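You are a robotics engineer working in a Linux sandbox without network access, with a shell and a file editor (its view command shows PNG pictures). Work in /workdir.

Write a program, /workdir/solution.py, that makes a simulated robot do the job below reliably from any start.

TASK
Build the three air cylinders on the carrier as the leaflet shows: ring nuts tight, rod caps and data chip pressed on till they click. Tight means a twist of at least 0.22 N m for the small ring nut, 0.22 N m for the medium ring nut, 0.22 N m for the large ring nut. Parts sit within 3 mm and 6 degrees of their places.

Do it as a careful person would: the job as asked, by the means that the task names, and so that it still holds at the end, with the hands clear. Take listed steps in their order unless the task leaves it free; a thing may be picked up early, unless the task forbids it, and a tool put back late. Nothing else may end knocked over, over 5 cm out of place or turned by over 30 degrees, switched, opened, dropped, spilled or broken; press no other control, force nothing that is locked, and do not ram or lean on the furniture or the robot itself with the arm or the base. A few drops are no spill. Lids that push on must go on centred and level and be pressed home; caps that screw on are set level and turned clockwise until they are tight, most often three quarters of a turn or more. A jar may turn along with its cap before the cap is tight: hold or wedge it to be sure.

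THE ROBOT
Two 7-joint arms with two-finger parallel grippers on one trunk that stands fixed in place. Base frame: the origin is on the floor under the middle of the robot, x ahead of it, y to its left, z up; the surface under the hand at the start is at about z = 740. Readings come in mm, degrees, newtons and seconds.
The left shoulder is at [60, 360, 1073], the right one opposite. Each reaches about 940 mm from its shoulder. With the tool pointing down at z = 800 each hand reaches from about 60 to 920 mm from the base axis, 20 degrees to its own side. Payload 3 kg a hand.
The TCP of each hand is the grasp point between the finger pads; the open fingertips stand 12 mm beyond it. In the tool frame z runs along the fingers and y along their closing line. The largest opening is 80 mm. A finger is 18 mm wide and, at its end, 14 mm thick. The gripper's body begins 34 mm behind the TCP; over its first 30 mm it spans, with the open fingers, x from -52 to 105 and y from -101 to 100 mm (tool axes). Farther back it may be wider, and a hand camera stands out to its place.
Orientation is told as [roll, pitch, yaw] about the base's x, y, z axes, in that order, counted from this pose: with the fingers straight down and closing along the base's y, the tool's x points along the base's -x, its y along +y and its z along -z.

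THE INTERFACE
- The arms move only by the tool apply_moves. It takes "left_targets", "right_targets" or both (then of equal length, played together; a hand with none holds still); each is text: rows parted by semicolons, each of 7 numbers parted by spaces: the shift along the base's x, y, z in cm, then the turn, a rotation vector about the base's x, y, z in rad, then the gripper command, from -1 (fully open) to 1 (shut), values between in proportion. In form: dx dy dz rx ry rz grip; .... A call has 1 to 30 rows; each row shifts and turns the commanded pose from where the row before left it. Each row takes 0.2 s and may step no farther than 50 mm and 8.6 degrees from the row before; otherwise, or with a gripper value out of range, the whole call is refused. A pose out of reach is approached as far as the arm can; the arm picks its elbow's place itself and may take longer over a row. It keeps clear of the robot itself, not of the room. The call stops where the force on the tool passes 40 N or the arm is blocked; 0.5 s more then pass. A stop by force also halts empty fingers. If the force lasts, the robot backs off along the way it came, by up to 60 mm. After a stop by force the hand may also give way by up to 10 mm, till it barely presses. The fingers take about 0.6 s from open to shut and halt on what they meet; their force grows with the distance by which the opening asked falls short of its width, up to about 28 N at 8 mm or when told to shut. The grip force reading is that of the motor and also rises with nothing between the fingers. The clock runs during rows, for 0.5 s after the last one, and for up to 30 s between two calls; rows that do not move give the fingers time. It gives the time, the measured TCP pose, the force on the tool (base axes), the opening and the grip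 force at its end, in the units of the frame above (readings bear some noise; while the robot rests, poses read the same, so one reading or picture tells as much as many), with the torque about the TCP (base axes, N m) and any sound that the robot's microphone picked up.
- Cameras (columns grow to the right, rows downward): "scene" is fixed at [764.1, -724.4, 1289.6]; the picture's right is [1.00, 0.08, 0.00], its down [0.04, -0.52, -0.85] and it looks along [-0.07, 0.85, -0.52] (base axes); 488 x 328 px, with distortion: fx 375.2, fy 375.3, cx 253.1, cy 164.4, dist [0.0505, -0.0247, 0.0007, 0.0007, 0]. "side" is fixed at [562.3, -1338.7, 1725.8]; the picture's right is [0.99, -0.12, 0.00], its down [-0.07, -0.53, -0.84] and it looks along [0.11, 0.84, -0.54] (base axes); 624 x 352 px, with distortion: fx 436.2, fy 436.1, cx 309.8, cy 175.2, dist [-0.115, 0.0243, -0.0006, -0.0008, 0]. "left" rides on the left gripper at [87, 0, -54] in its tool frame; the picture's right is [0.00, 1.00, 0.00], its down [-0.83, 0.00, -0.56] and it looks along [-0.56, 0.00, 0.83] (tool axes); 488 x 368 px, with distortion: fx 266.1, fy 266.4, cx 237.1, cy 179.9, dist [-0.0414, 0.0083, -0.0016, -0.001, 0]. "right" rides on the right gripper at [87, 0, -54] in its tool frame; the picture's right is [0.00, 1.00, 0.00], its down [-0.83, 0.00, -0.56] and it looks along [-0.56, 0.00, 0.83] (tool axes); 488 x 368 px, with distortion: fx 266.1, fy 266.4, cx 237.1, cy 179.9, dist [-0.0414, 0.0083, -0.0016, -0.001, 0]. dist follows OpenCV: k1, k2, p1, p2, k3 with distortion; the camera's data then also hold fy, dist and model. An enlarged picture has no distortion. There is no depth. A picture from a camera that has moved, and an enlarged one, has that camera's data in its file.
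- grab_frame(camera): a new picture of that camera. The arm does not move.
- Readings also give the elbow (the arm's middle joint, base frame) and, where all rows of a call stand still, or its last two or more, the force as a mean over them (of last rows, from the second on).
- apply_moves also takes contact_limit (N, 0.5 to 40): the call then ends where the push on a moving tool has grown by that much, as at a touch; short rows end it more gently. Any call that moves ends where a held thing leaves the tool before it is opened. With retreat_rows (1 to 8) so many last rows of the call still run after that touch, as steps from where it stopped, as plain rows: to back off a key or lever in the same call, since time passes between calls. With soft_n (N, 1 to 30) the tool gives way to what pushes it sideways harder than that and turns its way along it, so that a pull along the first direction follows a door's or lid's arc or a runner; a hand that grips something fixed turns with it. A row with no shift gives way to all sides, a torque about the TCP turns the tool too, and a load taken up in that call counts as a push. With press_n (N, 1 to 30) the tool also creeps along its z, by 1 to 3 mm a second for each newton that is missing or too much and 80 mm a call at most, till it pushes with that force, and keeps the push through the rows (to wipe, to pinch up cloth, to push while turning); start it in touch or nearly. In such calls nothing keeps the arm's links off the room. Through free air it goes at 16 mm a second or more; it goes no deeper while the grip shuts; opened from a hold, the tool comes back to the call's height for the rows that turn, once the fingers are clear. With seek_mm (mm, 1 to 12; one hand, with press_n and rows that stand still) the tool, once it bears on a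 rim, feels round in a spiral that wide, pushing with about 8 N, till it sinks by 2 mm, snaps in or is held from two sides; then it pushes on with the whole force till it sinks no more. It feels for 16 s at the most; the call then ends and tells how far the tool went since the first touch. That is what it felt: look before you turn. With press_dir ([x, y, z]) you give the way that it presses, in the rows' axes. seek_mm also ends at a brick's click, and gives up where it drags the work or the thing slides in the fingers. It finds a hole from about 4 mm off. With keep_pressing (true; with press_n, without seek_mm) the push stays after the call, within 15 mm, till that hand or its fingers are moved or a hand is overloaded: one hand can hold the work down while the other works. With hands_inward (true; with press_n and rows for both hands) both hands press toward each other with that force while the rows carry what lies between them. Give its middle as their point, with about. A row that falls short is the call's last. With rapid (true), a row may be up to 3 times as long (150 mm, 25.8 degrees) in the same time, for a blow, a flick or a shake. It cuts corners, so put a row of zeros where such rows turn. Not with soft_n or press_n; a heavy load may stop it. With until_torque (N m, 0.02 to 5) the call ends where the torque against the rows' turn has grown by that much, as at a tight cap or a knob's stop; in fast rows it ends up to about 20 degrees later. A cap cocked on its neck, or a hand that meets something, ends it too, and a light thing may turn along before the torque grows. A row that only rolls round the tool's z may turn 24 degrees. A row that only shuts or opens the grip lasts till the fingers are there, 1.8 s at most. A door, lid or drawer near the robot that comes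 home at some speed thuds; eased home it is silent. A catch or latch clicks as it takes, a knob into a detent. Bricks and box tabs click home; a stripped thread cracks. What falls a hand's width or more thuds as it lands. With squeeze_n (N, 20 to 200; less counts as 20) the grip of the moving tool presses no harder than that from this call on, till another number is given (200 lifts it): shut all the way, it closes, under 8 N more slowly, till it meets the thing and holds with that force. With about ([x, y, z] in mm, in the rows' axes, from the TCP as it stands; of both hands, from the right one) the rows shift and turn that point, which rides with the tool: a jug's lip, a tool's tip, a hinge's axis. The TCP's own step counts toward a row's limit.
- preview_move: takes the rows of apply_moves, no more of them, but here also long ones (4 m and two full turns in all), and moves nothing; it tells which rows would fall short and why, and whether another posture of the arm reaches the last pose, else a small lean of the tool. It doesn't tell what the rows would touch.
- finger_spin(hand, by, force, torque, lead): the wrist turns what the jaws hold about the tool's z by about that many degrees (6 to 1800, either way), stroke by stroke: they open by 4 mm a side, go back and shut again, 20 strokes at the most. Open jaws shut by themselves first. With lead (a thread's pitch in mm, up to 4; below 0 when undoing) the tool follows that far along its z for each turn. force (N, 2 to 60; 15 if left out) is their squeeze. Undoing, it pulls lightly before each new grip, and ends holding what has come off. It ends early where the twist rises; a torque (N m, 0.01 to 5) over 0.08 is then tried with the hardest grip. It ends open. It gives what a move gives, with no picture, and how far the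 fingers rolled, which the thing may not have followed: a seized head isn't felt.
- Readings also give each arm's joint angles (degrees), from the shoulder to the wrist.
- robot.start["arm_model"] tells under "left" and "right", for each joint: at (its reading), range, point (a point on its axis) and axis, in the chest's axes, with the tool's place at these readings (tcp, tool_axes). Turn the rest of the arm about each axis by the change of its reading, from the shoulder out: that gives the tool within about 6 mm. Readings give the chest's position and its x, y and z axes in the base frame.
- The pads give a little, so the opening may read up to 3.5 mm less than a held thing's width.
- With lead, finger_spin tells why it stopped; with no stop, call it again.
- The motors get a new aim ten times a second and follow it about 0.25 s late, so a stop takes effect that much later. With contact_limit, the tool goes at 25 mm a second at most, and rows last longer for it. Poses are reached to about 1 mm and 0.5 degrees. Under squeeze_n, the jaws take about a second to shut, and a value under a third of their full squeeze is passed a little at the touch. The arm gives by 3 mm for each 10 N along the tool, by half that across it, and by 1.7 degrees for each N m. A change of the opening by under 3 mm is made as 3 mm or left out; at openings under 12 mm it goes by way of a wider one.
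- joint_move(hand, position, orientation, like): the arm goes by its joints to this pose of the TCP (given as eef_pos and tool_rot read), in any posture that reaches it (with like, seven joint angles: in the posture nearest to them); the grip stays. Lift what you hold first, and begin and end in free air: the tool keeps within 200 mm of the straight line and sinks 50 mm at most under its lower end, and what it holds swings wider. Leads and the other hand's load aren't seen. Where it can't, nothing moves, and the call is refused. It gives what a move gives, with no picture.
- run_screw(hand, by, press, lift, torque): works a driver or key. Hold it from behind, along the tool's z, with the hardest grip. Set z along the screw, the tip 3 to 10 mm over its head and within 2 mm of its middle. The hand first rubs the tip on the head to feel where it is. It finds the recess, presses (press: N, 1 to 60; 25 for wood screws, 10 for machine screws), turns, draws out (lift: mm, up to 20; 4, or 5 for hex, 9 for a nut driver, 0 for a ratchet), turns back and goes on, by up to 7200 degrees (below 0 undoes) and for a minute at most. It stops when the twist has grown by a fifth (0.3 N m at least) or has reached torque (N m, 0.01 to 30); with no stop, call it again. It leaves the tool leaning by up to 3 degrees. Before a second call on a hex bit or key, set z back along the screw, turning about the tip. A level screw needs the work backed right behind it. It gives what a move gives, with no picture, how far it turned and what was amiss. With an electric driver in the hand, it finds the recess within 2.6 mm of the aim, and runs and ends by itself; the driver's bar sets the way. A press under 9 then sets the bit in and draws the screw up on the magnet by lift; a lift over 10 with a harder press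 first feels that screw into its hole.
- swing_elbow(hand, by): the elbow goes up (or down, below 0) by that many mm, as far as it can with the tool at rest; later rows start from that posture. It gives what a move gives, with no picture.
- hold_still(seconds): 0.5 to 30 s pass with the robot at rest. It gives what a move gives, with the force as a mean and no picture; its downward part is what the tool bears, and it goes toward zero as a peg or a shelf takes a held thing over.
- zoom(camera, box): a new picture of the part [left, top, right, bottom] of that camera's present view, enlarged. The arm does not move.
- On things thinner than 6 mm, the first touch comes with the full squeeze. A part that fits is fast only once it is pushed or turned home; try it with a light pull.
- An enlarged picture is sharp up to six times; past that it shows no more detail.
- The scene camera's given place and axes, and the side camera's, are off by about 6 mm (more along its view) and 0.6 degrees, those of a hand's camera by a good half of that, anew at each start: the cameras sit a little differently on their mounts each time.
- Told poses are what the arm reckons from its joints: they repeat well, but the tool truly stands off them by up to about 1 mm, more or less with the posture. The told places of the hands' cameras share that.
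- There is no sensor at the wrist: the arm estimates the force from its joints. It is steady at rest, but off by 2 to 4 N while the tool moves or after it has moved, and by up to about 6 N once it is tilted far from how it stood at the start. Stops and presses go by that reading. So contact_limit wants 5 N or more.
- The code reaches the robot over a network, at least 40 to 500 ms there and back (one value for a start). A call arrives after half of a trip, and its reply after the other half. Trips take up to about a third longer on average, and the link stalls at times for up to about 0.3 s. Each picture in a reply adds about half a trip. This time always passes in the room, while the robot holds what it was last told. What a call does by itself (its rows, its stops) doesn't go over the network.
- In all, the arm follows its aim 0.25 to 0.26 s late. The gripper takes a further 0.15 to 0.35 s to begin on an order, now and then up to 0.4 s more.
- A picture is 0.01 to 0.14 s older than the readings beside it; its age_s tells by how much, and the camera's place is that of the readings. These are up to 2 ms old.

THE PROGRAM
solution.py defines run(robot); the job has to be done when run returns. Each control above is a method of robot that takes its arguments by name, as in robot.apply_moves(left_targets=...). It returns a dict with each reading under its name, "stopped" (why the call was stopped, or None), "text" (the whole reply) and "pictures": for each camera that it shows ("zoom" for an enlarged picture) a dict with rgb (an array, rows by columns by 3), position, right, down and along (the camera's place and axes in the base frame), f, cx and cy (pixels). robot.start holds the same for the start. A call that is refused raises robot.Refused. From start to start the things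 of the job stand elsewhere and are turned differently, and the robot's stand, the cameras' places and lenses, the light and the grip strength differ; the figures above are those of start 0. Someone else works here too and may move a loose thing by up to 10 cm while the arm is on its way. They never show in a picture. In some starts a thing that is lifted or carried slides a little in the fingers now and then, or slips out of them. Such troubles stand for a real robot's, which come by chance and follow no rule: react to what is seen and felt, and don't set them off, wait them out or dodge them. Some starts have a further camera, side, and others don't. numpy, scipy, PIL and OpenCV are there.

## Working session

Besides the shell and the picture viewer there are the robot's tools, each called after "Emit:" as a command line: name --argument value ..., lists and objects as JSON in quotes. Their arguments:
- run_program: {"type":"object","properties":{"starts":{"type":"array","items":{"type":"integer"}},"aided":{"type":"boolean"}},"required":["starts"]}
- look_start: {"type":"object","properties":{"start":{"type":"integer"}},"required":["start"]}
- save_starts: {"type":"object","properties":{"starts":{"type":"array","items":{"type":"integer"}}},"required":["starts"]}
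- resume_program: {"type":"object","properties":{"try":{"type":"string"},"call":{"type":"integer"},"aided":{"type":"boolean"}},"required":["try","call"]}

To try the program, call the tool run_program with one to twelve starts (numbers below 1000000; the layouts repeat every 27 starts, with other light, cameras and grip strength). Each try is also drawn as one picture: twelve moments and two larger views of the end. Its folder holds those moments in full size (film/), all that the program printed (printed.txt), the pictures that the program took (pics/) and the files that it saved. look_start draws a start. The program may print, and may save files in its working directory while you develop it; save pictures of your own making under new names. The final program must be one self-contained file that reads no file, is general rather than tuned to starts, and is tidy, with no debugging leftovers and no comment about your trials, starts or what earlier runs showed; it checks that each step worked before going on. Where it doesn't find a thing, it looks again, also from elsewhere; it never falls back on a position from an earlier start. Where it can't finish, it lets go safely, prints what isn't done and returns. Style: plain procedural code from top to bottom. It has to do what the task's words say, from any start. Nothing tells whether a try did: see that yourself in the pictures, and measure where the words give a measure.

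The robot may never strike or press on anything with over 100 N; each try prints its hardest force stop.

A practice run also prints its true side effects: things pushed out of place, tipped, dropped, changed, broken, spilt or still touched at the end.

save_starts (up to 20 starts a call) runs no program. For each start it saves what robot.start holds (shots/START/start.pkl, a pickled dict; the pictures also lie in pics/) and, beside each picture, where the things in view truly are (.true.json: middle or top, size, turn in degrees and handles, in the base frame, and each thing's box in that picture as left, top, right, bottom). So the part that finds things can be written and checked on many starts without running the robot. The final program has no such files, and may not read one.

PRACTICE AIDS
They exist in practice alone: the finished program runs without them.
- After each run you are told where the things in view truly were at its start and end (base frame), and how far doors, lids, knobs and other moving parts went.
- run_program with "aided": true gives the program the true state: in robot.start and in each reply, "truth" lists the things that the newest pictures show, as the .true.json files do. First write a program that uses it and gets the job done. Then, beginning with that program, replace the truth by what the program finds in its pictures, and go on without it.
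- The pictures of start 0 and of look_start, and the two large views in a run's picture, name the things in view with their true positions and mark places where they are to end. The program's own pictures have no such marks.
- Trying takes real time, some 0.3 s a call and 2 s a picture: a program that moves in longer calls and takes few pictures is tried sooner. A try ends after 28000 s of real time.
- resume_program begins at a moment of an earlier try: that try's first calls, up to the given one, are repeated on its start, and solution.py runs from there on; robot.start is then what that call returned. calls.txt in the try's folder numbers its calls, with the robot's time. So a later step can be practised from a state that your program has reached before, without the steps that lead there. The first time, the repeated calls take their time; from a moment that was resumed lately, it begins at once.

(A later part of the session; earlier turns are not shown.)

Emit:
run_program --starts '[0,1,5,6,7,8,9,10,11,12,13,14]' --aided true

```text
start 0: the program ran to its end; ended at 1128 s after 462 calls; force stops 0; side effects: none; picture: runs/018_start0/film.png
truly, at the start (base frame, mm): small barrel middle [730.0, 349.0, 771.0], turned -114.0 degrees; small piston middle [665.0, -43.0, 788.0], turned -95.0 degrees; small spring middle [735.0, 577.0, 757.0], turned -88.0 degrees; small guide bush middle [759.0, 526.0, 751.0], turned -73.0 degrees; medium barrel middle [810.0, -78.0, 771.0], turned -101.0 degrees; medium piston middle [574.0, 393.0, 788.0], turned -87.0 degrees; medium spring middle [611.0, -137.0, 757.0], turned -117.0 degrees; medium guide bush middle [844.0, 375.0, 751.0], turned -64.0 degrees; large barrel middle [730.0, -55.0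, 771.0], turned -71.0 degrees; large piston middle [615.0, 301.0, 788.0], turned -109.0 degrees; large spring middle [574.0, -81.0, 757.0], turned -110.0 degrees; large guide bush middle [828.0, 451.0, 751.0], turned -91.0 degrees; small ring nut middle [796.0, -169.0, 748.0], turned -102.0 degrees; small rod cap middle [683.0, -194.0, 748.0], turned -94.0 degrees; medium ring nut middle [659.0, 550.0, 748.0], turned -84.0 degrees; medium rod cap middle [790.0, -250.0, 748.0], turned -113.0 degrees
truly, at the end (base frame, mm): small barrel middle [766.0, 242.0, 783.0], turned -89.0 degrees; small piston middle [766.0, 242.0, 810.0], turned -59.0 degrees; small spring middle [766.0, 242.0, 791.0], turned -54.0 degrees; small guide bush middle [766.0, 242.0, 819.0], turned -86.0 degrees; medium barrel middle [766.0, 160.0, 783.0], turned -89.0 degrees; medium piston middle [766.0, 160.0, 810.0], turned -90.0 degrees; medium spring middle [765.0, 160.0, 791.0], turned -74.0 degrees; medium guide bush middle [766.0, 160.0, 819.0], turned -55.0 degrees; large barrel middle [766.0, 68.0, 783.0], turned 1.0 degrees; large piston middle [766.0, 68.0, 810.0], turned -102.0 degrees; large spring middle [765.0, 68.0, 791.0], turned -68.0 degrees; large guide bush middle [766.0, 68.0, 819.0], turned -97.0 degrees; small ring nut middle [766.0, 242.0, 813.0], turned -80.0 degrees; small rod cap middle [766.0, 242.0, 858.0], turned -52.0 degrees; medium ring nut middle [766.0, 160.0, 813.0], turned -121.0 degrees; medium rod cap middle [766.0, 160.0, 858.0], turned -73.0 degrees
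the three cylinders are built
cpu 43

start 1: the program ran to its end; ended at 1087 s after 443 calls; force stops 0; side effects: none; picture: runs/018_start1/film.png
truly, at the start (base frame, mm): small barrel middle [797.0, 371.0, 771.0], turned -75.0 degrees; small piston middle [610.0, -71.0, 788.0], turned -100.0 degrees; small spring middle [700.0, 429.0, 757.0], turned -96.0 degrees; small guide bush middle [600.0, 457.0, 751.0], turned -118.0 degrees; medium barrel middle [771.0, -36.0, 771.0], turned -98.0 degrees; medium piston middle [554.0, 277.0, 788.0], turned -56.0 degrees; medium spring middle [654.0, -66.0, 757.0], turned -61.0 degrees; medium guide bush middle [635.0, 366.0, 751.0], turned -66.0 degrees; large barrel middle [632.0, 37.0, 771.0], turned -83.0 degrees; large piston middle [721.0, 372.0, 788.0], turned -119.0 degrees; large spring middle [601.0, -178.0, 757.0], turned -119.0 degrees; large guide bush middle [830.0, 440.0, 751.0], turned -102.0 degrees; small ring nut middle [858.0, -120.0, 748.0], turned -54.0 degrees; small rod cap middle [553.0, -143.0, 748.0], turned -67.0 degrees; medium ring nut middle [602.0, 551.0, 748.0], turned -97.0 degrees; medium rod cap middle [813.0, -203.0, 748.0], turned -59.0 degrees
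truly, at the end (base frame, mm): small barrel middle [766.0, 242.0, 783.0], turned -89.0 degrees; small piston middle [766.0, 242.0, 810.0], turned -55.0 degrees; small spring middle [766.0, 241.0, 791.0], turned -100.0 degrees; small guide bush middle [766.0, 242.0, 819.0], turned -126.0 degrees; medium barrel middle [766.0, 160.0, 783.0], turned -90.0 degrees; medium piston middle [765.0, 160.0, 810.0], turned -48.0 degrees; medium spring middle [764.0, 161.0, 791.0], turned -27.0 degrees; medium guide bush middle [765.0, 160.0, 819.0], turned -67.0 degrees; large barrel middle [766.0, 68.0, 783.0], turned 1.0 degrees; large piston middle [766.0, 68.0, 810.0], turned -119.0 degrees; large spring middle [765.0, 68.0, 791.0], turned -74.0 degrees; large guide bush middle [766.0, 68.0, 819.0], turned -104.0 degrees; small ring nut middle [766.0, 242.0, 813.0], turned -35.0 degrees; small rod cap middle [766.0, 242.0, 858.0], turned -18.0 degrees; medium ring nut middle [766.0, 160.0, 813.0], turned -133.0 degrees; medium rod cap middle [765.0, 160.0, 858.0], turned -23.0 degrees
the three cylinders are built
cpu 39

start 5: the program ran to its end; ended at 1027 s after 472 calls; force stops 0; side effects: none; picture: runs/018_start5/film.png
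truly, at the start (base frame, mm): small barrel middle [794.0, 376.0, 771.0], turned -62.0 degrees; small piston middle [572.0, -44.0, 788.0], turned -82.0 degrees; small spring middle [650.0, 547.0, 757.0], turned -107.0 degrees; small guide bush middle [610.0, 401.0, 751.0], turned -118.0 degrees; medium barrel middle [768.0, -74.0, 771.0], turned -136.0 degrees; medium piston middle [586.0, 339.0, 788.0], turned -82.0 degrees; medium spring middle [700.0, -157.0, 757.0], turned -108.0 degrees; medium guide bush middle [715.0, 469.0, 751.0], turned -108.0 degrees; large barrel middle [686.0, -84.0, 771.0], turned -64.0 degrees; large piston middle [696.0, 379.0, 788.0], turned -128.0 degrees; large spring middle [554.0, -158.0, 757.0], turned -94.0 degrees; large guide bush middle [830.0, 445.0, 751.0], turned -112.0 degrees; small ring nut middle [878.0, -47.0, 748.0], turned -58.0 degrees; small rod cap middle [630.0, -216.0, 748.0], turned -67.0 degrees; medium ring nut middle [574.0, 527.0, 748.0], turned -104.0 degrees; medium rod cap middle [747.0, -154.0, 748.0], turned -102.0 degrees
truly, at the end (base frame, mm): small barrel middle [766.0, 242.0, 783.0], turned -89.0 degrees; small piston middle [766.0, 242.0, 810.0], turned -42.0 degrees; small spring middle [765.0, 240.0, 791.0], turned -122.0 degrees; small guide bush middle [766.0, 242.0, 819.0], turned -120.0 degrees; medium barrel middle [766.0, 160.0, 783.0], turned -89.0 degrees; medium piston middle [766.0, 160.0, 810.0], turned -79.0 degrees; medium spring middle [765.0, 160.0, 791.0], turned -69.0 degrees; medium guide bush middle [766.0, 160.0, 819.0], turned -157.0 degrees; large barrel middle [766.0, 68.0, 783.0], turned 1.0 degrees; large piston middle [766.0, 68.0, 810.0], turned -121.0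 degrees; large spring middle [766.0, 67.0, 791.0], turned -47.0 degrees; large guide bush middle [766.0, 67.0, 819.0], turned -118.0 degrees; small ring nut middle [766.0, 242.0, 813.0], turned -41.0 degrees; small rod cap middle [766.0, 242.0, 858.0], turned -21.0 degrees; medium ring nut middle [766.0, 160.0, 813.0], turned -139.0 degrees; medium rod cap middle [766.0, 160.0, 858.0], turned -64.0 degrees
!! [95] moved medium barrel [616.  46. 771.] -> [614. 128. 771.] {'size': [42.0, 42.0, 62.0], 'yaw': -136.0, 'tilt': 0, 'foot_top_z': [740.0, 802.0]}
the medium barrel is not where it was; looking for it
!!! LOST medium barrel [615.44  45.59 741.16] [96] t=139.9 [615.5  45.1 830.8 -59.4  -0.1] F=[0.2, 0.6, 0.8] M=[-0.01, -0.03, -0.05] w=56.3 gf=0.0  [96] t=139.9 [ 471.8 -
the large piston slipped out of the fingers; looking for it
!!! LOST large piston [696.9  378.34 872.64] [171] t=247.8 [696.1 377.3 962.4   1.5   0.2] F=[1.6, 0.4, 1.4] M=[0.07, 0.17, -0.05] w=0.0 gf=28.5 stopped in row 5 (left ha
the three cylinders are built
cpu 44

start 6: the program ran to its end; ended at 115 s after 77 calls; force stops 0; side effects: none; picture: runs/018_start6/film.png
truly, at the start (base frame, mm): small barrel middle [814.0, 356.0, 771.0], turned -118.0 degrees; small piston middle [551.0, -28.0, 788.0], turned -89.0 degrees; small spring middle [688.0, 504.0, 757.0], turned -62.0 degrees; small guide bush middle [698.0, 438.0, 751.0], turned -115.0 degrees; medium barrel middle [821.0, -37.0, 771.0], turned -76.0 degrees; medium piston middle [651.0, 302.0, 788.0], turned -116.0 degrees; medium spring middle [780.0, -186.0, 757.0], turned -104.0 degrees; medium guide bush middle [654.0, 365.0, 751.0], turned -70.0 degrees; large barrel middle [726.0, -72.0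, 771.0], turned -51.0 degrees; large piston middle [739.0, 366.0, 788.0], turned -79.0 degrees; large spring middle [602.0, -161.0, 757.0], turned -90.0 degrees; large guide bush middle [797.0, 473.0, 751.0], turned -70.0 degrees; small ring nut middle [861.0, -104.0, 748.0], turned -79.0 degrees; small rod cap middle [555.0, -160.0, 748.0], turned -82.0 degrees; medium ring nut middle [621.0, 481.0, 748.0], turned -51.0 degrees; medium rod cap middle [894.0, -219.0, 748.0], turned -58.0 degrees
truly, at the end (base frame, mm): small barrel middle [814.0, 356.0, 771.0], turned -118.0 degrees; small piston middle [551.0, -28.0, 788.0], turned -89.0 degrees; small spring middle [688.0, 504.0, 757.0], turned -62.0 degrees; small guide bush middle [698.0, 438.0, 751.0], turned -115.0 degrees; medium barrel middle [821.0, -37.0, 771.0], turned -76.0 degrees; medium piston middle [651.0, 302.0, 788.0], turned -116.0 degrees; medium spring middle [780.0, -186.0, 757.0], turned -104.0 degrees; medium guide bush middle [654.0, 365.0, 751.0], turned -70.0 degrees; large barrel middle [726.0, -72.0, 771.0], turned -51.0 degrees; large piston middle [739.0, 366.0, 788.0], turned -79.0 degrees; large spring middle [602.0, -161.0, 757.0], turned -90.0 degrees; large guide bush middle [797.0, 473.0, 751.0], turned -70.0 degrees; small ring nut middle [861.0, -104.0, 748.0], turned -79.0 degrees; small rod cap middle [555.0, -160.0, 748.0], turned -82.0 degrees; medium ring nut middle [621.0, 481.0, 748.0], turned -51.0 degrees; medium rod cap middle [894.0, -219.0, 748.0], turned -58.0 degrees
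the data chip is not where it was; looking for it
!!! LOST data chip [651.32 177.75 740.76] [52] t=69.6 [652.2 177.8 786.3 -27.1   0.1] F=[-0.9, -0.6, -0.9] M=[0.13, -0.14, 0.11] w=33.5 gf=0.1  [52] t=69.6 [ 470.1 -499.3
stopped: the data chip does not click on
not done: data chip, small barrel, medium barrel, large barrel, small piston, medium piston, large piston, small spring, medium spring, large spring, small guide bush, me
cpu 19

start 7: the program ran to its end; ended at 1070 s after 413 calls; force stops 0; side effects: none; picture: runs/018_start7/film.png
truly, at the start (base frame, mm): small barrel middle [803.0, 373.0, 771.0], turned -98.0 degrees; small piston middle [642.0, 23.0, 788.0], turned -58.0 degrees; small spring middle [642.0, 428.0, 757.0], turned -70.0 degrees; small guide bush middle [623.0, 374.0, 751.0], turned -84.0 degrees; medium barrel middle [838.0, -85.0, 771.0], turned -92.0 degrees; medium piston middle [554.0, 237.0, 788.0], turned -68.0 degrees; medium spring middle [753.0, -30.0, 757.0], turned -122.0 degrees; medium guide bush middle [738.0, 454.0, 751.0], turned -78.0 degrees; large barrel middle [685.0, -50.0, 771.0], turned -78.0 degrees; large piston middle [734.0, 364.0, 788.0], turned -122.0 degrees; large spring middle [620.0, -186.0, 757.0], turned -66.0 degrees; large guide bush middle [812.0, 458.0, 751.0], turned -116.0 degrees; small ring nut middle [772.0, -137.0, 748.0], turned -109.0 degrees; small rod cap middle [574.0, -156.0, 748.0], turned -104.0 degrees; medium ring nut middle [621.0, 563.0, 748.0], turned -52.0 degrees; medium rod cap middle [802.0, -218.0, 748.0], turned -103.0 degrees
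truly, at the end (base frame, mm): small barrel middle [766.0, 242.0, 783.0], turned -90.0 degrees; small piston middle [766.0, 243.0, 810.0], turned -29.0 degrees; small spring middle [765.0, 242.0, 791.0], turned -116.0 degrees; small guide bush middle [766.0, 242.0, 819.0], turned -85.0 degrees; medium barrel middle [766.0, 160.0, 783.0], turned -89.0 degrees; medium piston middle [766.0, 160.0, 810.0], turned -54.0 degrees; medium spring middle [765.0, 159.0, 791.0], turned -62.0 degrees; medium guide bush middle [766.0, 160.0, 819.0], turned -85.0 degrees; large barrel middle [766.0, 68.0, 783.0], turned -89.0 degrees; large piston middle [766.0, 68.0, 810.0], turned -112.0 degrees; large spring middle [766.0, 68.0, 791.0], turned -21.0 degrees; large guide bush middle [766.0, 68.0, 819.0], turned -122.0 degrees; small ring nut middle [766.0, 242.0, 813.0], turned -91.0 degrees; small rod cap middle [766.0, 243.0, 858.0], turned -58.0 degrees; medium ring nut middle [766.0, 160.0, 813.0], turned -92.0 degrees; medium rod cap middle [766.0, 160.0, 858.0], turned -64.0 degrees
stopped: neither hand can get at the large rod cap
not done: large rod cap
cpu 39

start 8: the program ran to its end; ended at 1108 s after 460 calls; force stops 0; side effects: none; picture: runs/018_start8/film.png
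truly, at the start (base frame, mm): small barrel middle [783.0, 367.0, 771.0], turned -83.0 degrees; small piston middle [627.0, 59.0, 788.0], turned -53.0 degrees; small spring middle [681.0, 564.0, 757.0], turned -80.0 degrees; small guide bush middle [700.0, 486.0, 751.0], turned -96.0 degrees; medium barrel middle [826.0, -82.0, 771.0], turned -83.0 degrees; medium piston middle [647.0, 356.0, 788.0], turned -76.0 degrees; medium spring middle [755.0, -73.0, 757.0], turned -73.0 degrees; medium guide bush middle [719.0, 425.0, 751.0], turned -83.0 degrees; large barrel middle [682.0, -49.0, 771.0], turned -56.0 degrees; large piston middle [724.0, 353.0, 788.0], turned -100.0 degrees; large spring middle [612.0, -153.0, 757.0], turned -99.0 degrees; large guide bush middle [813.0, 434.0, 751.0], turned -92.0 degrees; small ring nut middle [789.0, -162.0, 748.0], turned -54.0 degrees; small rod cap middle [557.0, -261.0, 748.0], turned -74.0 degrees; medium ring nut middle [593.0, 562.0, 748.0], turned -51.0 degrees; medium rod cap middle [876.0, -239.0, 748.0], turned -122.0 degrees
truly, at the end (base frame, mm): small barrel middle [766.0, 242.0, 783.0], turned -89.0 degrees; small piston middle [767.0, 242.0, 810.0], turned -23.0 degrees; small spring middle [766.0, 241.0, 791.0], turned -95.0 degrees; small guide bush middle [766.0, 242.0, 819.0], turned -56.0 degrees; medium barrel middle [766.0, 160.0, 783.0], turned -90.0 degrees; medium piston middle [766.0, 160.0, 810.0], turned -75.0 degrees; medium spring middle [765.0, 159.0, 791.0], turned -38.0 degrees; medium guide bush middle [766.0, 160.0, 819.0], turned -88.0 degrees; large barrel middle [766.0, 68.0, 783.0], turned 1.0 degrees; large piston middle [766.0, 68.0, 810.0], turned -87.0 degrees; large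 spring middle [766.0, 67.0, 791.0], turned -55.0 degrees; large guide bush middle [766.0, 68.0, 819.0], turned -96.0 degrees; small ring nut middle [766.0, 242.0, 813.0], turned -37.0 degrees; small rod cap middle [767.0, 242.0, 858.0], turned -23.0 degrees; medium ring nut middle [766.0, 160.0, 813.0], turned -89.0 degrees; medium rod cap middle [766.0, 160.0, 858.0], turned -87.0 degrees
the three cylinders are built
cpu 43

start 9: the program ran to its end; ended at 1083 s after 445 calls; force stops 0; side effects: none; picture: runs/018_start9/film.png
truly, at the start (base frame, mm): small barrel middle [855.0, 377.0, 771.0], turned -107.0 degrees; small piston middle [629.0, 12.0, 788.0], turned -59.0 degrees; small spring middle [631.0, 464.0, 757.0], turned -57.0 degrees; small guide bush middle [701.0, 484.0, 751.0], turned -57.0 degrees; medium barrel middle [780.0, -70.0, 771.0], turned -92.0 degrees; medium piston middle [620.0, 374.0, 788.0], turned -116.0 degrees; medium spring middle [616.0, -41.0, 757.0], turned -115.0 degrees; medium guide bush middle [777.0, 467.0, 751.0], turned -105.0 degrees; large barrel middle [684.0, -52.0, 771.0], turned -102.0 degrees; large piston middle [582.0, 303.0, 788.0], turned -59.0 degrees; large spring middle [643.0, -159.0, 757.0], turned -115.0 degrees; large guide bush middle [734.0, 378.0, 751.0], turned -85.0 degrees; small ring nut middle [886.0, -146.0, 748.0], turned -65.0 degrees; small rod cap middle [701.0, -132.0, 748.0], turned -124.0 degrees; medium ring nut middle [627.0, 570.0, 748.0], turned -75.0 degrees; medium rod cap middle [695.0, -173.0, 748.0], turned -66.0 degrees
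truly, at the end (base frame, mm): small barrel middle [766.0, 242.0, 783.0], turned -89.0 degrees; small piston middle [766.0, 242.0, 810.0], turned -26.0 degrees; small spring middle [766.0, 242.0, 791.0], turned -65.0 degrees; small guide bush middle [766.0, 242.0, 819.0], turned -66.0 degrees; medium barrel middle [766.0, 160.0, 783.0], turned -89.0 degrees; medium piston middle [766.0, 160.0, 810.0], turned -117.0 degrees; medium spring middle [767.0, 159.0, 791.0], turned -78.0 degrees; medium guide bush middle [766.0, 160.0, 819.0], turned -112.0 degrees; large barrel middle [766.0, 68.0, 783.0], turned -90.0 degrees; large piston middle [767.0, 68.0, 810.0], turned -54.0 degrees; large spring middle [768.0, 68.0, 791.0], turned -93.0 degrees; large guide bush middle [767.0, 68.0, 819.0], turned -66.0 degrees; small ring nut middle [766.0, 242.0, 813.0], turned -43.0 degrees; small rod cap middle [766.0, 242.0, 858.0], turned -86.0 degrees; medium ring nut middle [766.0, 160.0, 813.0], turned -110.0 degrees; medium rod cap middle [766.0, 160.0, 858.0], turned -26.0 degrees
the three cylinders are built
cpu 42

start 10: the program ran to its end; ended at 985 s after 409 calls; force stops 0; side effects: cyl large nut is still touched; picture: runs/018_start10/film.png
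truly, at the start (base frame, mm): small barrel middle [784.0, 334.0, 771.0], turned -105.0 degrees; small piston middle [645.0, 49.0, 788.0], turned -69.0 degrees; small spring middle [799.0, 580.0, 757.0], turned -66.0 degrees; small guide bush middle [561.0, 391.0, 751.0], turned -87.0 degrees; medium barrel middle [804.0, -62.0, 771.0], turned -110.0 degrees; medium piston middle [561.0, 305.0, 788.0], turned -103.0 degrees; medium spring middle [809.0, -189.0, 757.0], turned -84.0 degrees; medium guide bush middle [724.0, 450.0, 751.0], turned -105.0 degrees; large barrel middle [730.0, -95.0, 771.0], turned -82.0 degrees; large piston middle [725.0, 337.0, 788.0], turned -85.0 degrees; large spring middle [546.0, -136.0, 757.0], turned -86.0 degrees; large guide bush middle [808.0, 436.0, 751.0], turned -81.0 degrees; small ring nut middle [905.0, -140.0, 748.0], turned -103.0 degrees; small rod cap middle [641.0, -159.0, 748.0], turned -54.0 degrees; medium ring nut middle [603.0, 540.0, 748.0], turned -109.0 degrees; medium rod cap middle [839.0, -275.0, 748.0], turned -75.0 degrees
truly, at the end (base frame, mm): small barrel middle [766.0, 242.0, 783.0], turned -91.0 degrees; small piston middle [766.0, 242.0, 810.0], turned -43.0 degrees; small spring middle [764.0, 242.0, 791.0], turned -84.0 degrees; small guide bush middle [766.0, 242.0, 819.0], turned -93.0 degrees; medium barrel middle [766.0, 160.0, 783.0], turned -91.0 degrees; medium piston middle [766.0, 160.0, 810.0], turned -97.0 degrees; medium spring middle [764.0, 160.0, 791.0], turned -48.0 degrees; medium guide bush middle [766.0, 160.0, 819.0], turned -114.0 degrees; large barrel middle [766.0, 68.0, 783.0], turned -90.0 degrees; large piston middle [766.0, 68.0, 810.0], turned -73.0 degrees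; large spring middle [766.0, 68.0, 791.0], turned -41.0 degrees; large guide bush middle [766.0, 68.0, 819.0], turned -87.0 degrees; small ring nut middle [766.0, 242.0, 813.0], turned -51.0 degrees; small rod cap middle [641.0, -159.0, 748.0], turned -54.0 degrees; medium ring nut middle [766.0, 160.0, 813.0], turned -142.0 degrees; medium rod cap middle [839.0, -275.0, 748.0], turned -75.0 degrees
!! [405] moved large spring [766.  68. 791.] -> [769.  69. 793.] {'size': [25.0, 25.0, 34.0], 'yaw': -42.0, 'tilt': 5, 'foot_top_z': [775.0, 811.0]}
!! [405] moved large guide bush [766.  69. 819.] -> [771.  70. 821.] {'size': [47.0, 47.0, 22.0], 'yaw': -87.0, 'tilt': 4, 'foot_top_z': [808.0, 834.0]}
!! [407] moved large piston [771.  69. 812.] -> [766.  68. 810.] {'size': [39.0, 39.0, 96.0], 'yaw': -73.0, 'tilt': 0, 'foot_top_z': [762.0, 858.0]}
!! [407] moved large spring [769.  68. 792.] -> [766.  68. 791.] {'size': [25.0, 25.0, 34.0], 'yaw': -41.0, 'tilt': 0, 'foot_top_z': [774.0, 807.0]}
!! [407] moved large guide bush [771.  69. 820.] -> [766.  68. 819.] {'size': [47.0, 47.0, 22.0], 'yaw': -87.0, 'tilt': 0, 'foot_top_z': [808.0, 830.0]}
stopped: the large ring nut sits askew in the fingers
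the left hand could not withdraw: there is no room to set the large ring nut down
not done: large ring nut, small rod cap, medium rod cap, large rod cap
cpu 41

start 11: the program ran to its end; ended at 116 s after 65 calls; force stops 0; side effects: none; picture: runs/018_start11/film.png
truly, at the start (base frame, mm): small barrel middle [772.0, 342.0, 771.0], turned -108.0 degrees; small piston middle [714.0, -63.0, 788.0], turned -90.0 degrees; small spring middle [620.0, 485.0, 757.0], turned -70.0 degrees; small guide bush middle [634.0, 377.0, 751.0], turned -75.0 degrees; medium barrel middle [898.0, 63.0, 771.0], turned -75.0 degrees; medium piston middle [652.0, 316.0, 788.0], turned -94.0 degrees; medium spring middle [582.0, -24.0, 757.0], turned -94.0 degrees; medium guide bush middle [698.0, 459.0, 751.0], turned -58.0 degrees; large barrel middle [627.0, 34.0, 771.0], turned -109.0 degrees; large piston middle [706.0, 387.0, 788.0], turned -77.0 degrees; large spring middle [632.0, -70.0, 757.0], turned -104.0 degrees; large guide bush middle [881.0, 408.0, 751.0], turned -121.0 degrees; small ring nut middle [827.0, -159.0, 748.0], turned -112.0 degrees; small rod cap middle [646.0, -172.0, 748.0], turned -116.0 degrees; medium ring nut middle [740.0, 595.0, 748.0], turned -105.0 degrees; medium rod cap middle [885.0, -260.0, 748.0], turned -113.0 degrees
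truly, at the end (base frame, mm): small barrel middle [772.0, 342.0, 771.0], turned -108.0 degrees; small piston middle [714.0, -63.0, 788.0], turned -90.0 degrees; small spring middle [620.0, 485.0, 757.0], turned -70.0 degrees; small guide bush middle [634.0, 377.0, 751.0], turned -75.0 degrees; medium barrel middle [898.0, 63.0, 771.0], turned -75.0 degrees; medium piston middle [652.0, 316.0, 788.0], turned -94.0 degrees; medium spring middle [582.0, -24.0, 757.0], turned -94.0 degrees; medium guide bush middle [698.0, 459.0, 751.0], turned -58.0 degrees; large barrel middle [627.0, 34.0, 771.0], turned -109.0 degrees; large piston middle [706.0, 387.0, 788.0], turned -77.0 degrees; large spring middle [632.0, -70.0, 757.0], turned -104.0 degrees; large guide bush middle [881.0, 408.0, 751.0], turned -121.0 degrees; small ring nut middle [827.0, -159.0, 748.0], turned -112.0 degrees; small rod cap middle [646.0, -172.0, 748.0], turned -116.0 degrees; medium ring nut middle [740.0, 595.0, 748.0], turned -105.0 degrees; medium rod cap middle [885.0, -260.0, 748.0], turned -113.0 degrees
stopped: neither hand can get at the data chip
not done: data chip, small barrel, medium barrel, large barrel, small piston, medium piston, large piston, small spring, medium spring, large spring, small guide bush, me
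cpu 24

start 12: the program ran to its end; ended at 1204 s after 475 calls; force stops 0; side effects: none; picture: runs/018_start12/film.png
truly, at the start (base frame, mm): small barrel middle [822.0, 388.0, 771.0], turned -62.0 degrees; small piston middle [642.0, 32.0, 788.0], turned -99.0 degrees; small spring middle [666.0, 518.0, 757.0], turned -57.0 degrees; small guide bush middle [655.0, 430.0, 751.0], turned -125.0 degrees; medium barrel middle [838.0, -38.0, 771.0], turned -77.0 degrees; medium piston middle [591.0, 275.0, 788.0], turned -118.0 degrees; medium spring middle [637.0, -94.0, 757.0], turned -72.0 degrees; medium guide bush middle [750.0, 463.0, 751.0], turned -83.0 degrees; large barrel middle [702.0, -77.0, 771.0], turned -104.0 degrees; large piston middle [662.0, 306.0, 788.0], turned -56.0 degrees; large spring middle [616.0, -181.0, 757.0], turned -69.0 degrees; large guide bush middle [847.0, 465.0, 751.0], turned -127.0 degrees; small ring nut middle [773.0, -109.0, 748.0], turned -75.0 degrees; small rod cap middle [726.0, -173.0, 748.0], turned -70.0 degrees; medium ring nut middle [606.0, 521.0, 748.0], turned -103.0 degrees; medium rod cap middle [846.0, -271.0, 748.0], turned -54.0 degrees
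truly, at the end (base frame, mm): small barrel middle [766.0, 242.0, 783.0], turned -89.0 degrees; small piston middle [766.0, 242.0, 810.0], turned -68.0 degrees; small spring middle [766.0, 242.0, 791.0], turned -71.0 degrees; small guide bush middle [766.0, 242.0, 819.0], turned -131.0 degrees; medium barrel middle [766.0, 160.0, 783.0], turned -89.0 degrees; medium piston middle [766.0, 160.0, 810.0], turned -107.0 degrees; medium spring middle [765.0, 159.0, 791.0], turned -30.0 degrees; medium guide bush middle [766.0, 160.0, 819.0], turned -91.0 degrees; large barrel middle [766.0, 68.0, 783.0], turned -90.0 degrees; large piston middle [766.0, 68.0, 810.0], turned -50.0 degrees; large spring middle [765.0, 69.0, 791.0], turned -24.0 degrees; large guide bush middle [766.0, 68.0, 819.0], turned -132.0 degrees; small ring nut middle [766.0, 242.0, 813.0], turned -54.0 degrees; small rod cap middle [766.0, 242.0, 858.0], turned -34.0 degrees; medium ring nut middle [766.0, 160.0, 813.0], turned -137.0 degrees; medium rod cap middle [766.0, 160.0, 858.0], turned -12.0 degrees
the large guide bush slipped out of the fingers; looking for it
!!! LOST large guide bush [784.7  467.18 763.35] [268] t=509.1 [783.1 466.9 788.5   7.4  12. ] F=[0.5, 0.2, -0.7] M=[0.09, 0.12, 0.09] w=0.0 gf=19.8 stopped in row 6 (lef
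the three cylinders are built
cpu 42

start 13: the program ran to its end; ended at 1030 s after 462 calls; force stops 0; side effects: none; picture: runs/018_start13/film.png
truly, at the start (base frame, mm): small barrel middle [875.0, 377.0, 771.0], turned -76.0 degrees; small piston middle [739.0, -37.0, 788.0], turned -82.0 degrees; small spring middle [742.0, 560.0, 757.0], turned -54.0 degrees; small guide bush middle [647.0, 373.0, 751.0], turned -109.0 degrees; medium barrel middle [761.0, -91.0, 771.0], turned -90.0 degrees; medium piston middle [570.0, 313.0, 788.0], turned -112.0 degrees; medium spring middle [790.0, -163.0, 757.0], turned -97.0 degrees; medium guide bush middle [697.0, 481.0, 751.0], turned -64.0 degrees; large barrel middle [630.0, 6.0, 771.0], turned -63.0 degrees; large piston middle [752.0, 341.0, 788.0], turned -95.0 degrees; large spring middle [625.0, -78.0, 757.0], turned -94.0 degrees; large guide bush middle [831.0, 452.0, 751.0], turned -54.0 degrees; small ring nut middle [863.0, -49.0, 748.0], turned -91.0 degrees; small rod cap middle [557.0, -192.0, 748.0], turned -59.0 degrees; medium ring nut middle [631.0, 590.0, 748.0], turned -81.0 degrees; medium rod cap middle [844.0, -273.0, 748.0], turned -102.0 degrees
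truly, at the end (base frame, mm): small barrel middle [766.0, 242.0, 783.0], turned -90.0 degrees; small piston middle [766.0, 242.0, 810.0], turned -51.0 degrees; small spring middle [768.0, 244.0, 791.0], turned -54.0 degrees; small guide bush middle [766.0, 242.0, 819.0], turned -109.0 degrees; medium barrel middle [766.0, 160.0, 783.0], turned -89.0 degrees; medium piston middle [766.0, 160.0, 810.0], turned -106.0 degrees; medium guide bush middle [766.0, 160.0, 819.0], turned -75.0 degrees; large barrel middle [766.0, 68.0, 783.0], turned 1.0 degrees; large piston middle [766.0, 68.0, 810.0], turned -63.0 degrees; large spring middle [766.0, 67.0, 791.0], turned -55.0 degrees; large guide bush middle [766.0, 68.0, 819.0], turned -60.0 degrees; small ring nut middle [766.0, 242.0, 813.0], turned -70.0 degrees; small rod cap middle [766.0, 242.0, 858.0], turned -12.0 degrees; medium ring nut middle [766.0, 160.0, 813.0], turned -125.0 degrees; medium rod cap middle [766.0, 160.0, 858.0], turned -63.0 degrees; large ring nut middle [766.0, 68.0, 813.0], turned -71.0 degrees
the three cylinders are built
cpu 42

start 14: the program ran to its end; ended at 312 s after 185 calls; force stops 0; side effects: none; picture: runs/018_start14/film.png
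truly, at the start (base frame, mm): small barrel middle [800.0, 381.0, 771.0], turned -88.0 degrees; small piston middle [616.0, -90.0, 788.0], turned -65.0 degrees; small spring middle [847.0, 469.0, 757.0], turned -79.0 degrees; small guide bush middle [615.0, 449.0, 751.0], turned -83.0 degrees; medium barrel middle [696.0, -55.0, 771.0], turned -111.0 degrees; medium piston middle [666.0, 324.0, 788.0], turned -60.0 degrees; medium spring middle [764.0, -80.0, 757.0], turned -61.0 degrees; medium guide bush middle [764.0, 467.0, 751.0], turned -81.0 degrees; large barrel middle [616.0, 22.0, 771.0], turned -96.0 degrees; large piston middle [740.0, 362.0, 788.0], turned -67.0 degrees; large spring middle [589.0, -157.0, 757.0], turned -121.0 degrees; large guide bush middle [895.0, 354.0, 751.0], turned -120.0 degrees; small ring nut middle [813.0, -168.0, 748.0], turned -99.0 degrees; small rod cap middle [649.0, -134.0, 748.0], turned -59.0 degrees; medium ring nut middle [647.0, 591.0, 748.0], turned -64.0 degrees; medium rod cap middle [738.0, -137.0, 748.0], turned -108.0 degrees
truly, at the end (base frame, mm): small barrel middle [766.0, 242.0, 783.0], turned -90.0 degrees; small piston middle [682.0, -60.0, 749.0], turned -66.0 degrees; small spring middle [847.0, 469.0, 757.0], turned -79.0 degrees; small guide bush middle [615.0, 449.0, 751.0], turned -83.0 degrees; medium barrel middle [766.0, 160.0, 783.0], turned -90.0 degrees; medium piston middle [639.0, 242.0, 788.0], turned 8.0 degrees; medium spring middle [764.0, -80.0, 757.0], turned -61.0 degrees; medium guide bush middle [764.0, 467.0, 751.0], turned -81.0 degrees; large barrel middle [766.0, 68.0, 783.0], turned -90.0 degrees; large piston middle [740.0, 362.0, 788.0], turned -67.0 degrees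; large spring middle [589.0, -157.0, 757.0], turned -121.0 degrees; large guide bush middle [895.0, 354.0, 751.0], turned -120.0 degrees; small ring nut middle [813.0, -168.0, 748.0], turned -99.0 degrees; small rod cap middle [649.0, -134.0, 748.0], turned -59.0 degrees; medium ring nut middle [647.0, 591.0, 748.0], turned -64.0 degrees; medium rod cap middle [738.0, -137.0, 748.0], turned -108.0 degrees
!! [175] moved medium piston [776. 242. 867.] -> [777. 242. 863.] {'size': [31.0, 31.0, 96.0], 'yaw': -11.0, 'tilt': 6, 'foot_top_z': [813.0, 912.0]}
!! [177] moved medium piston [778. 242. 863.] -> [777. 237. 862.] {'size': [31.0, 31.0, 96.0], 'yaw': -12.0, 'tilt': 4, 'foot_top_z': [813.0, 911.0]}
!! [179] moved medium piston [777. 237. 862.] -> [776. 237. 865.] {'size': [31.0, 31.0, 96.0], 'yaw': -12.0, 'tilt': 4, 'foot_top_z': [816.0, 914.0]}
stopped: the small piston does not go in
!! [180] moved medium piston [776. 237. 865.] -> [645. 243. 793.] {'size': [31.0, 31.0, 96.0], 'yaw': 8.0, 'tilt': 4, 'foot_top_z': [744.0, 842.0]}
!! [182] moved medium piston [645. 243. 793.] -> [645. 244. 789.] {'size': [31.0, 31.0, 96.0], 'yaw': 8.0, 'tilt': 5, 'foot_top_z': [740.0, 839.0]}
!! [183] moved medium piston [645. 244. 789.] -> [639. 242. 788.] {'size': [31.0, 31.0, 96.0], 'yaw': 8.0, 'tilt': 0, 'foot_top_z': [740.0, 836.0]}
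not done: small piston, medium piston, large piston, small spring, medium spring, large spring, small guide bush, medium guide bush, large guide bush, small ring nut, med
cpu 30
```

```bash
cd /workdir; echo == 6; cut -c1-210 runs/018_start6/log.txt; echo == 11; cut -c1-210 runs/018_start11/log.txt
```

```text
== 6
survey 42.5 18 [765.97 161.04 740.76] [892.48 198.3  740.76] -1
  off small barrel [-1.55  4.38]
  off small spring [-3.94  2.11]
  off small guide bush [-2.36  2.25]
  off large piston [-1.19  3.18]
  off large guide bush [-3.6   4.13]
  off medium ring nut [-3.52  0.43]
== state survey at call 49
   fit 1 data chip sup=0.00 pos=[651.32 177.75 740.76] d=[0. 0. 0.] tilt=[-0.  0.] yaw=-0.0
the data chip is not where it was; looking for it
!!! LOST data chip [651.32 177.75 740.76] [52] t=69.6 [652.2 177.8 786.3 -27.1   0.1] F=[-0.9, -0.6, -0.9] M=[0.13, -0.14, 0.11] w=33.5 gf=0.1  [52] t=69.6 [ 470.1 -499.3 1020.6   -0.1    0. ] F=[-1.5, -0.1, -0
== state lost52 at call 52
   fit 2 data chip sup=1.00 pos=[676.03 241.44 740.76] d=[0.03 0.44 0.  ] tilt=[0. 0.] yaw=-0.0
FOUND [676.03 241.44 740.76]
   fit 3 data chip sup=1.00 pos=[676.74 239.4  740.76] d=[ 0.71 -2.04 -0.  ] tilt=[0. 0.] yaw=0.0
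   fit 4 data chip sup=1.00 pos=[676.6  239.19 740.76] d=[-0.14 -0.21  0.  ] tilt=[0. 0.] yaw=0.0
   fit 5 data chip (held) sup=1.00 pos=[677.18 238.28 755.81] d=[ 0.68 -0.3  -0.54] tilt=[-0.26  0.1 ] yaw=0.0
PICKED left data chip [-0.34 -0.1  20.29] [64] t=86.1 [676.9 238.5 776.1 -20.8   0. ] F=[-1.4, 1.6, -1.9] M=[-0.12, -0.11, -0.3] w=16.6 gf=42.1 
   fit 6 data chip (held) sup=1.00 pos=[720.1  201.77 770.53] d=[-0.54  0.03  0.32] tilt=[-0.48 -0.11] yaw=21.7
LINED data chip [ 0.23 -0.25 22.87] [ 0.2  -0.07 19.97] [67] t=91.5 [720.7 201.8 783.6   0.9   0. ] F=[-2.4, 2.4, -1.0] M=[-0.21, -0.29, 0.03] w=16.6 gf=41.5 
LOW 1.9 [ 0.83 -0.15 12.87] [68] t=93.7 [721.3 201.9 773.6   0.9   0. ] F=[-3.2, 3.5, 2.7] M=[-0.06, -0.23, 0.06] w=16.6 gf=42.1 
stopped: the data chip does not click on
   fit 7 data chip (held) sup=1.00 pos=[625.35 195.13 741.64] d=[ 0.05 -0.02  2.91] tilt=[-0.69 -0.26] yaw=41.7
SET left data chip [626.76 194.43 740.76]
not done: data chip, small barrel, medium barrel, large barrel, small piston, medium piston, large piston, small spring, medium spring, large spring, small guide bush, medium guide bush, large guide bush, small
== 11
survey 108.6 23 [765.86 160.39 740.12] [979.78  82.03 740.12] -5
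== state survey at call 64
stopped: neither hand can get at the data chip
not done: data chip, small barrel, medium barrel, large barrel, small piston, medium piston, large piston, small spring, medium spring, large spring, small guide bush, medium guide bush, large guide bush, small
```

```bash
cd /workdir; echo == 14; grep -n "" runs/018_start14/log.txt | sed -n '1,3p;/state large_barrel/,$p' | cut -c1-200 | head -40; echo == 10; sed -n '/state medium_ring_nut/,$p' runs/018_start10/log.txt | cut -c1-220
```

```text
== 14
1:survey 40.9 17 [765.43 160.03 740.06] [948.28  72.81 740.06] -21
2:== state survey at call 46
3:   fit 1 data chip sup=1.00 pos=[635.22 260.33 740.06] d=[-1.19 -0.36 -0.  ] tilt=[ 0. -0.] yaw=-0.0
44:== state large_barrel at call 112
45:   fit 25 small piston sup=0.96 pos=[616.08 -90.02 740.06] d=[-0.34  0.12  0.  ] tilt=[-0. -0.] yaw=0.0
46:   fit 26 small piston sup=0.93 pos=[615.95 -90.03 740.06] d=[-0.14 -0.01  0.  ] tilt=[-0. -0.] yaw=0.0
47:   fit 27 small piston (held) sup=0.86 pos=[615.91 -89.8  754.88] d=[-0.04  0.03  0.01] tilt=[ 0.03 -0.02] yaw=0.0
48:PICKED left small piston [ 0.42 -0.23 88.72] [119] t=165.1 [616.4 -90.1 843.6 -39.   -0.1] F=[0.9, 2.1, -2.0] M=[-0.28, 0.11, -0.08] w=9.2 gf=38.4 
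49:!  [120] stopped in row 6 (left hand): the held thing left the tool; the commanded pose is now the measured one []
50:the small piston slipped out of the fingers; looking for it
51:!!! LOST small piston [617.51 -85.42 844.68] [120] t=167.4 [618.1 -85.6 933.4 -38.4  -0.1] F=[2.1, 1.3, 0.1] M=[-0.01, 0.2, -0.09] w=0.0 gf=27.2 stopped in row 6 (left hand): the held thing left th
52:== state lost120 at call 120
53:   T {'name': 'small piston', 'centre': [682.0, -60.0, 749.0], 'size': [24.0, 24.0, 96.0], 'yaw': -66.0, 'tilt': 95, 'foot_top_z': [731.0, 767.0]}
54:   fit 28 small piston sup=0.25 pos=[943.67  96.03 740.06] d=[-0.83  0.03 -0.  ] tilt=[ 0. -0.] yaw=-0.0
55:   fit 29 medium piston sup=0.18 pos=[943.56  94.59 740.06] d=[-0.94 -1.41 -0.  ] tilt=[-0. -0.] yaw=-0.0
56:   fit 30 large piston sup=0.21 pos=[960.15  88.88 740.06] d=[-0.85 -1.12 -0.  ] tilt=[-0. -0.] yaw=0.0
57:   fit 31 medium spring sup=0.13 pos=[956.83 103.42 740.06] d=[ 0.33 -0.08  0.  ] tilt=[0. 0.] yaw=-0.0
58:   fit 32 medium ring nut sup=0.21 pos=[933.8   86.19 740.06] d=[-1.7   0.69 -0.  ] tilt=[ 0. -0.] yaw=-0.0
59:   fit 33 medium rod cap sup=0.15 pos=[949.12  74.54 740.06] d=[0.12 1.04 0.  ] tilt=[-0.  0.] yaw=-0.0
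60:   fit 34 small piston sup=0.22 pos=[ 871.96 -119.09  740.06] d=[-0.04 -0.09 -0.  ] tilt=[-0. -0.] yaw=0.0
61:   fit 35 medium piston sup=0.20 pos=[ 870.96 -106.23  740.06] d=[0.46 0.77 0.  ] tilt=[0. 0.] yaw=0.0
62:   fit 36 large piston sup=0.17 pos=[ 866.72 -109.66  740.06] d=[-0.78  0.34 -0.  ] tilt=[-0. -0.] yaw=0.0
63:   fit 37 medium spring sup=0.18 pos=[ 874.81 -142.2   740.06] d=[-0.19 -0.7  -0.  ] tilt=[ 0. -0.] yaw=0.0
64:   fit 38 medium ring nut sup=0.25 pos=[ 890.1  -123.09  740.06] d=[ 0.1   0.41 -0.  ] tilt=[ 0. -0.] yaw=-0.0
65:   fit 39 medium rod cap sup=0.19 pos=[ 877.71 -140.41  740.06] d=[ 1.21 -0.41  0.  ] tilt=[0. 0.] yaw=0.0
66:   fit 40 small piston sup=0.29 pos=[ 872.45 -112.91  740.06] d=[1.45 0.09 0.  ] tilt=[0. 0.] yaw=0.0
67:   fit 41 medium piston sup=0.30 pos=[ 872.42 -101.18  740.06] d=[ 1.42 -0.18  0.  ] tilt=[0. 0.] yaw=0.0
68:   fit 42 large piston sup=0.32 pos=[868.25 -97.05 740.06] d=[0.25 0.95 0.  ] tilt=[0. 0.] yaw=0.0
69:   fit 43 medium spring sup=0.38 pos=[ 896.28 -107.16  740.06] d=[1.28 1.34 0.  ] tilt=[0. 0.] yaw=-0.0
70:   fit 44 medium ring nut sup=0.18 pos=[ 887.4  -126.19  740.06] d=[-0.1  -1.19  0.  ] tilt=[ 0. -0.] yaw=-0.0
71:   fit 45 medium rod cap sup=0.28 pos=[ 871.97 -124.23  740.06] d=[0.97 0.77 0.  ] tilt=[0. 0.] yaw=-0.0
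72:   fit 46 small piston sup=0.28 pos=[947.57 108.64 740.06] d=[-0.93  0.14 -0.  ] tilt=[-0.  0.] yaw=0.0
73:   fit 47 medium piston sup=0.24 pos=[946.49 107.76 740.06] d=[ 0.99 -0.74  0.  ] tilt=[-0. -0.] yaw=-0.0
74:   fit 48 large piston sup=0.18 pos=[924.76 111.58 740.06] d=[-1.24  0.08 -0.  ] tilt=[-0.  0.] yaw=0.0
75:   fit 49 medium spring sup=0.12 pos=[957.98 105.43 740.06] d=[ 0.48 -0.07  0.  ] tilt=[0. 0.] yaw=0.0
76:   fit 50 medium ring nut sup=0.17 pos=[959.39 132.31 740.06] d=[ 0.39 -0.19  0.  ] tilt=[ 0. -0.] yaw=0.0
77:   fit 51 medium rod cap sup=0.34 pos=[961.41 117.44 740.06] d=[-0.59  1.44 -0.  ] tilt=[-0. -0.] yaw=0.0
78:   fit 52 small piston sup=0.15 pos=[499.25 -42.19 740.06] d=[-0.75  0.81 -0.  ] tilt=[-0.  0.] yaw=-0.0
79:   fit 53 medium piston sup=0.12 pos=[498.15 -85.53 740.06] d=[-0.35 -0.53  0.  ] tilt=[-0. -0.] yaw=0.0
80:   fit 54 large piston sup=0.12 pos=[496.22 -59.17 740.06] d=[-0.78  0.33 -0.  ] tilt=[-0.  0.] yaw=0.0
== 10
== state medium_ring_nut at call 365
   fit 112 large ring nut sup=0.94 pos=[ 722.86 -248.35  740.13] d=[ 0.51  0.42 -0.  ] tilt=[0. 0.] yaw=0.0
   fit 113 large ring nut sup=0.95 pos=[ 722.88 -249.16  740.13] d=[ 0.02 -0.81 -0.  ] tilt=[0. 0.] yaw=0.0
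   fit 114 large ring nut (held) sup=0.90 pos=[ 723.01 -249.15  755.3 ] d=[ 0.02  0.01 -0.12] tilt=[0.21 0.03] yaw=-0.0
PICKED right large ring nut [ 0.3  0.2 21.9] [373] t=876.7 [ 723.2 -249.2  777.2    9.6    0.3] F=[-1.0, 1.1, -3.6] M=[-0.24, -0.13, -0.11] w=56.1 gf=30.0 
   fit 115 large ring nut (held) sup=0.92 pos=[ 575.95 -210.82  754.99] d=[ 0.04  0.03 -0.01] tilt=[ 0.38 -0.36] yaw=0.0
SET right large ring nut [ 576.05 -210.62  740.13]
   fit 116 large ring nut sup=0.90 pos=[ 576.31 -211.16  740.13] d=[ 0.26 -0.54 -0.  ] tilt=[ 0. -0.] yaw=0.0
   fit 117 large ring nut sup=0.90 pos=[ 576.08 -210.56  740.12] d=[-0.24  0.6  -0.  ] tilt=[ 0. -0.] yaw=0.0
   fit 118 large ring nut (held) sup=0.91 pos=[ 576.59 -210.58  754.5 ] d=[ 0.31 -0.12 -0.42] tilt=[ 0.05 -0.12] yaw=0.0
PICKED left large ring nut [-0.02 -0.02 20.5 ] [386] t=905.0 [ 576.6 -210.6  775.   -18.2   -0.1] F=[0.8, 1.0, -2.5] M=[-0.02, 0.17, -0.07] w=56.1 gf=30.5 
   fit 119 large ring nut (held) sup=0.94 pos=[766.18  68.62 869.18] d=[0.04 0.03 0.08] tilt=[ 0.14 -0.3 ] yaw=17.9
LINED large ring nut [ -0.04   0.3  122.35] [-0.05  0.01 20.42] [389] t=912.5 [766.2  68.4 882.9  -0.3  -0.1] F=[1.4, -0.2, 0.5] M=[0.18, 0.16, 0.07] w=56.1 gf=30.3 
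!  [390] stopped in row 17 (left hand): the force on the tool changed by as much as was asked; the commanded pose now l []
LOW 7.0 [ 1.46  0.39 74.55] [390] t=916.8 [767.6  68.5 835.1  -0.2   0.2] F=[1.9, -0.8, 0.4] M=[0.05, 0.0, 0.17] w=56.3 gf=30.3 stopped in row 17 (left hand): touch
   fit 120 large ring nut (held) sup=0.35 pos=[764.09  68.09 872.52] d=[-1.39  0.11  2.84] tilt=[5.41 0.05] yaw=18.1
   fit 121 large ring nut (held) sup=0.96 pos=[762.21  68.04 870.37] d=[-3.27  0.06  0.69] tilt=[14.26 -0.1 ] yaw=18.5
LINED large ring nut [  0.62  -0.46 120.24] [ 3.22  0.06 19.74] [396] t=925.9 [765.3   67.6  880.3   -0.02  13.8 ] F=[0.1, -1.1, 0.0] M=[0.22, 0.05, 0.14] w=56.3 gf=30.1 
!  [397] stopped in row 17 (left hand): the force on the tool changed by as much as was asked; the commanded pose now l []
LOW 7.5 [ 1.12 -0.06 75.14] [397] t=930.0 [765.8  68.  835.2   0.   13.8] F=[-0.3, 0.3, 1.5] M=[0.06, -0.07, 0.12] w=56.3 gf=30.0 stopped in row 17 (left hand): touch
!  [399] stopped in row 6 (left hand): the force on the tool changed by as much as was asked; the commanded pose now li []
LOW 5.7 [ 3.46  0.78 73.26] [399] t=949.3 [767.9   68.8  833.3    1.25  14.5 ] F=[1.0, -1.8, 1.2] M=[0.36, 0.09, 0.13] w=56.1 gf=30.0 stopped in row 6 (left hand): touch
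   fit 122 large ring nut (held) sup=0.28 pos=[763.33  68.43 867.52] d=[-3.02  0.17 -1.75] tilt=[ 3.74 -0.18] yaw=18.1
   fit 123 large ring nut (held) sup=0.68 pos=[761.6   69.33 873.81] d=[-4.76  1.08  4.53] tilt=[16.78 -0.31] yaw=18.8
LINED large ring nut [  0.11   0.   122.67] [ 6.71  1.12 14.17] [403] t=956.6 [764.8  67.  878.4  -0.   31.1] F=[0.9, -1.9, 0.0] M=[0.37, 0.18, 0.22] w=56.1 gf=30.4 
!  [404] stopped in row 17 (left hand): the force on the tool changed by as much as was asked; the commanded pose now l []
LOW 11.5 [ 1.04 -1.1  79.09] [404] t=960.8 [765.6  65.9 834.8   0.   31.6] F=[1.4, 0.3, -0.6] M=[0.16, 0.17, 0.11] w=56.1 gf=30.4 stopped in row 17 (left hand): touch
!! [405] moved large piston [766.  68. 810.] -> [771.  70. 812.] {'size': [39.0, 39.0, 96.0], 'yaw': -73.0, 'tilt': 5, 'foot_top_z': [763.0, 862.0]}
!! [405] moved large spring [766.  68. 791.] -> [769.  69. 793.] {'size': [25.0, 25.0, 34.0], 'yaw': -42.0, 'tilt': 5, 'foot_top_z': [775.0, 811.0]}
!! [405] moved large guide bush [766.  69. 819.] -> [771.  70. 821.] {'size': [47.0, 47.0, 22.0], 'yaw': -87.0, 'tilt': 4, 'foot_top_z': [808.0, 834.0]}
!  [406] stopped in row 5 (left hand): the force on the tool changed by as much as was asked; the commanded pose now li []
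LOW 9.0 [ 7.74  1.57 76.58] [406] t=980.0 [772.3   68.6  832.3   -1.05  31.5 ] F=[-0.6, -0.4, 0.5] M=[0.13, 0.16, -0.02] w=56.1 gf=30.0 stopped in row 5 (left hand): touch
!! [407] moved large piston [771.  69. 812.] -> [766.  68. 810.] {'size': [39.0, 39.0, 96.0], 'yaw': -73.0, 'tilt': 0, 'foot_top_z': [762.0, 858.0]}
!! [407] moved large spring [769.  68. 792.] -> [766.  68. 791.] {'size': [25.0, 25.0, 34.0], 'yaw': -41.0, 'tilt': 0, 'foot_top_z': [774.0, 807.0]}
!! [407] moved large guide bush [771.  69. 820.] -> [766.  68. 819.] {'size': [47.0, 47.0, 22.0], 'yaw': -87.0, 'tilt': 0, 'foot_top_z': [808.0, 830.0]}
   fit 124 large ring nut (held) sup=0.17 pos=[766.5   68.04 870.4 ] d=[-0.08  0.02  1.49] tilt=[-0.78 -0.15] yaw=18.2
   fit 125 large ring nut (held) sup=0.30 pos=[764.63  67.58 879.72] d=[-1.95 -0.44 10.81] tilt=[-4.72 -0.2 ] yaw=18.3
stopped: the large ring nut sits askew in the fingers
the left hand could not withdraw: there is no room to set the large ring nut down
not done: large ring nut, small rod cap, medium rod cap, large rod cap
```

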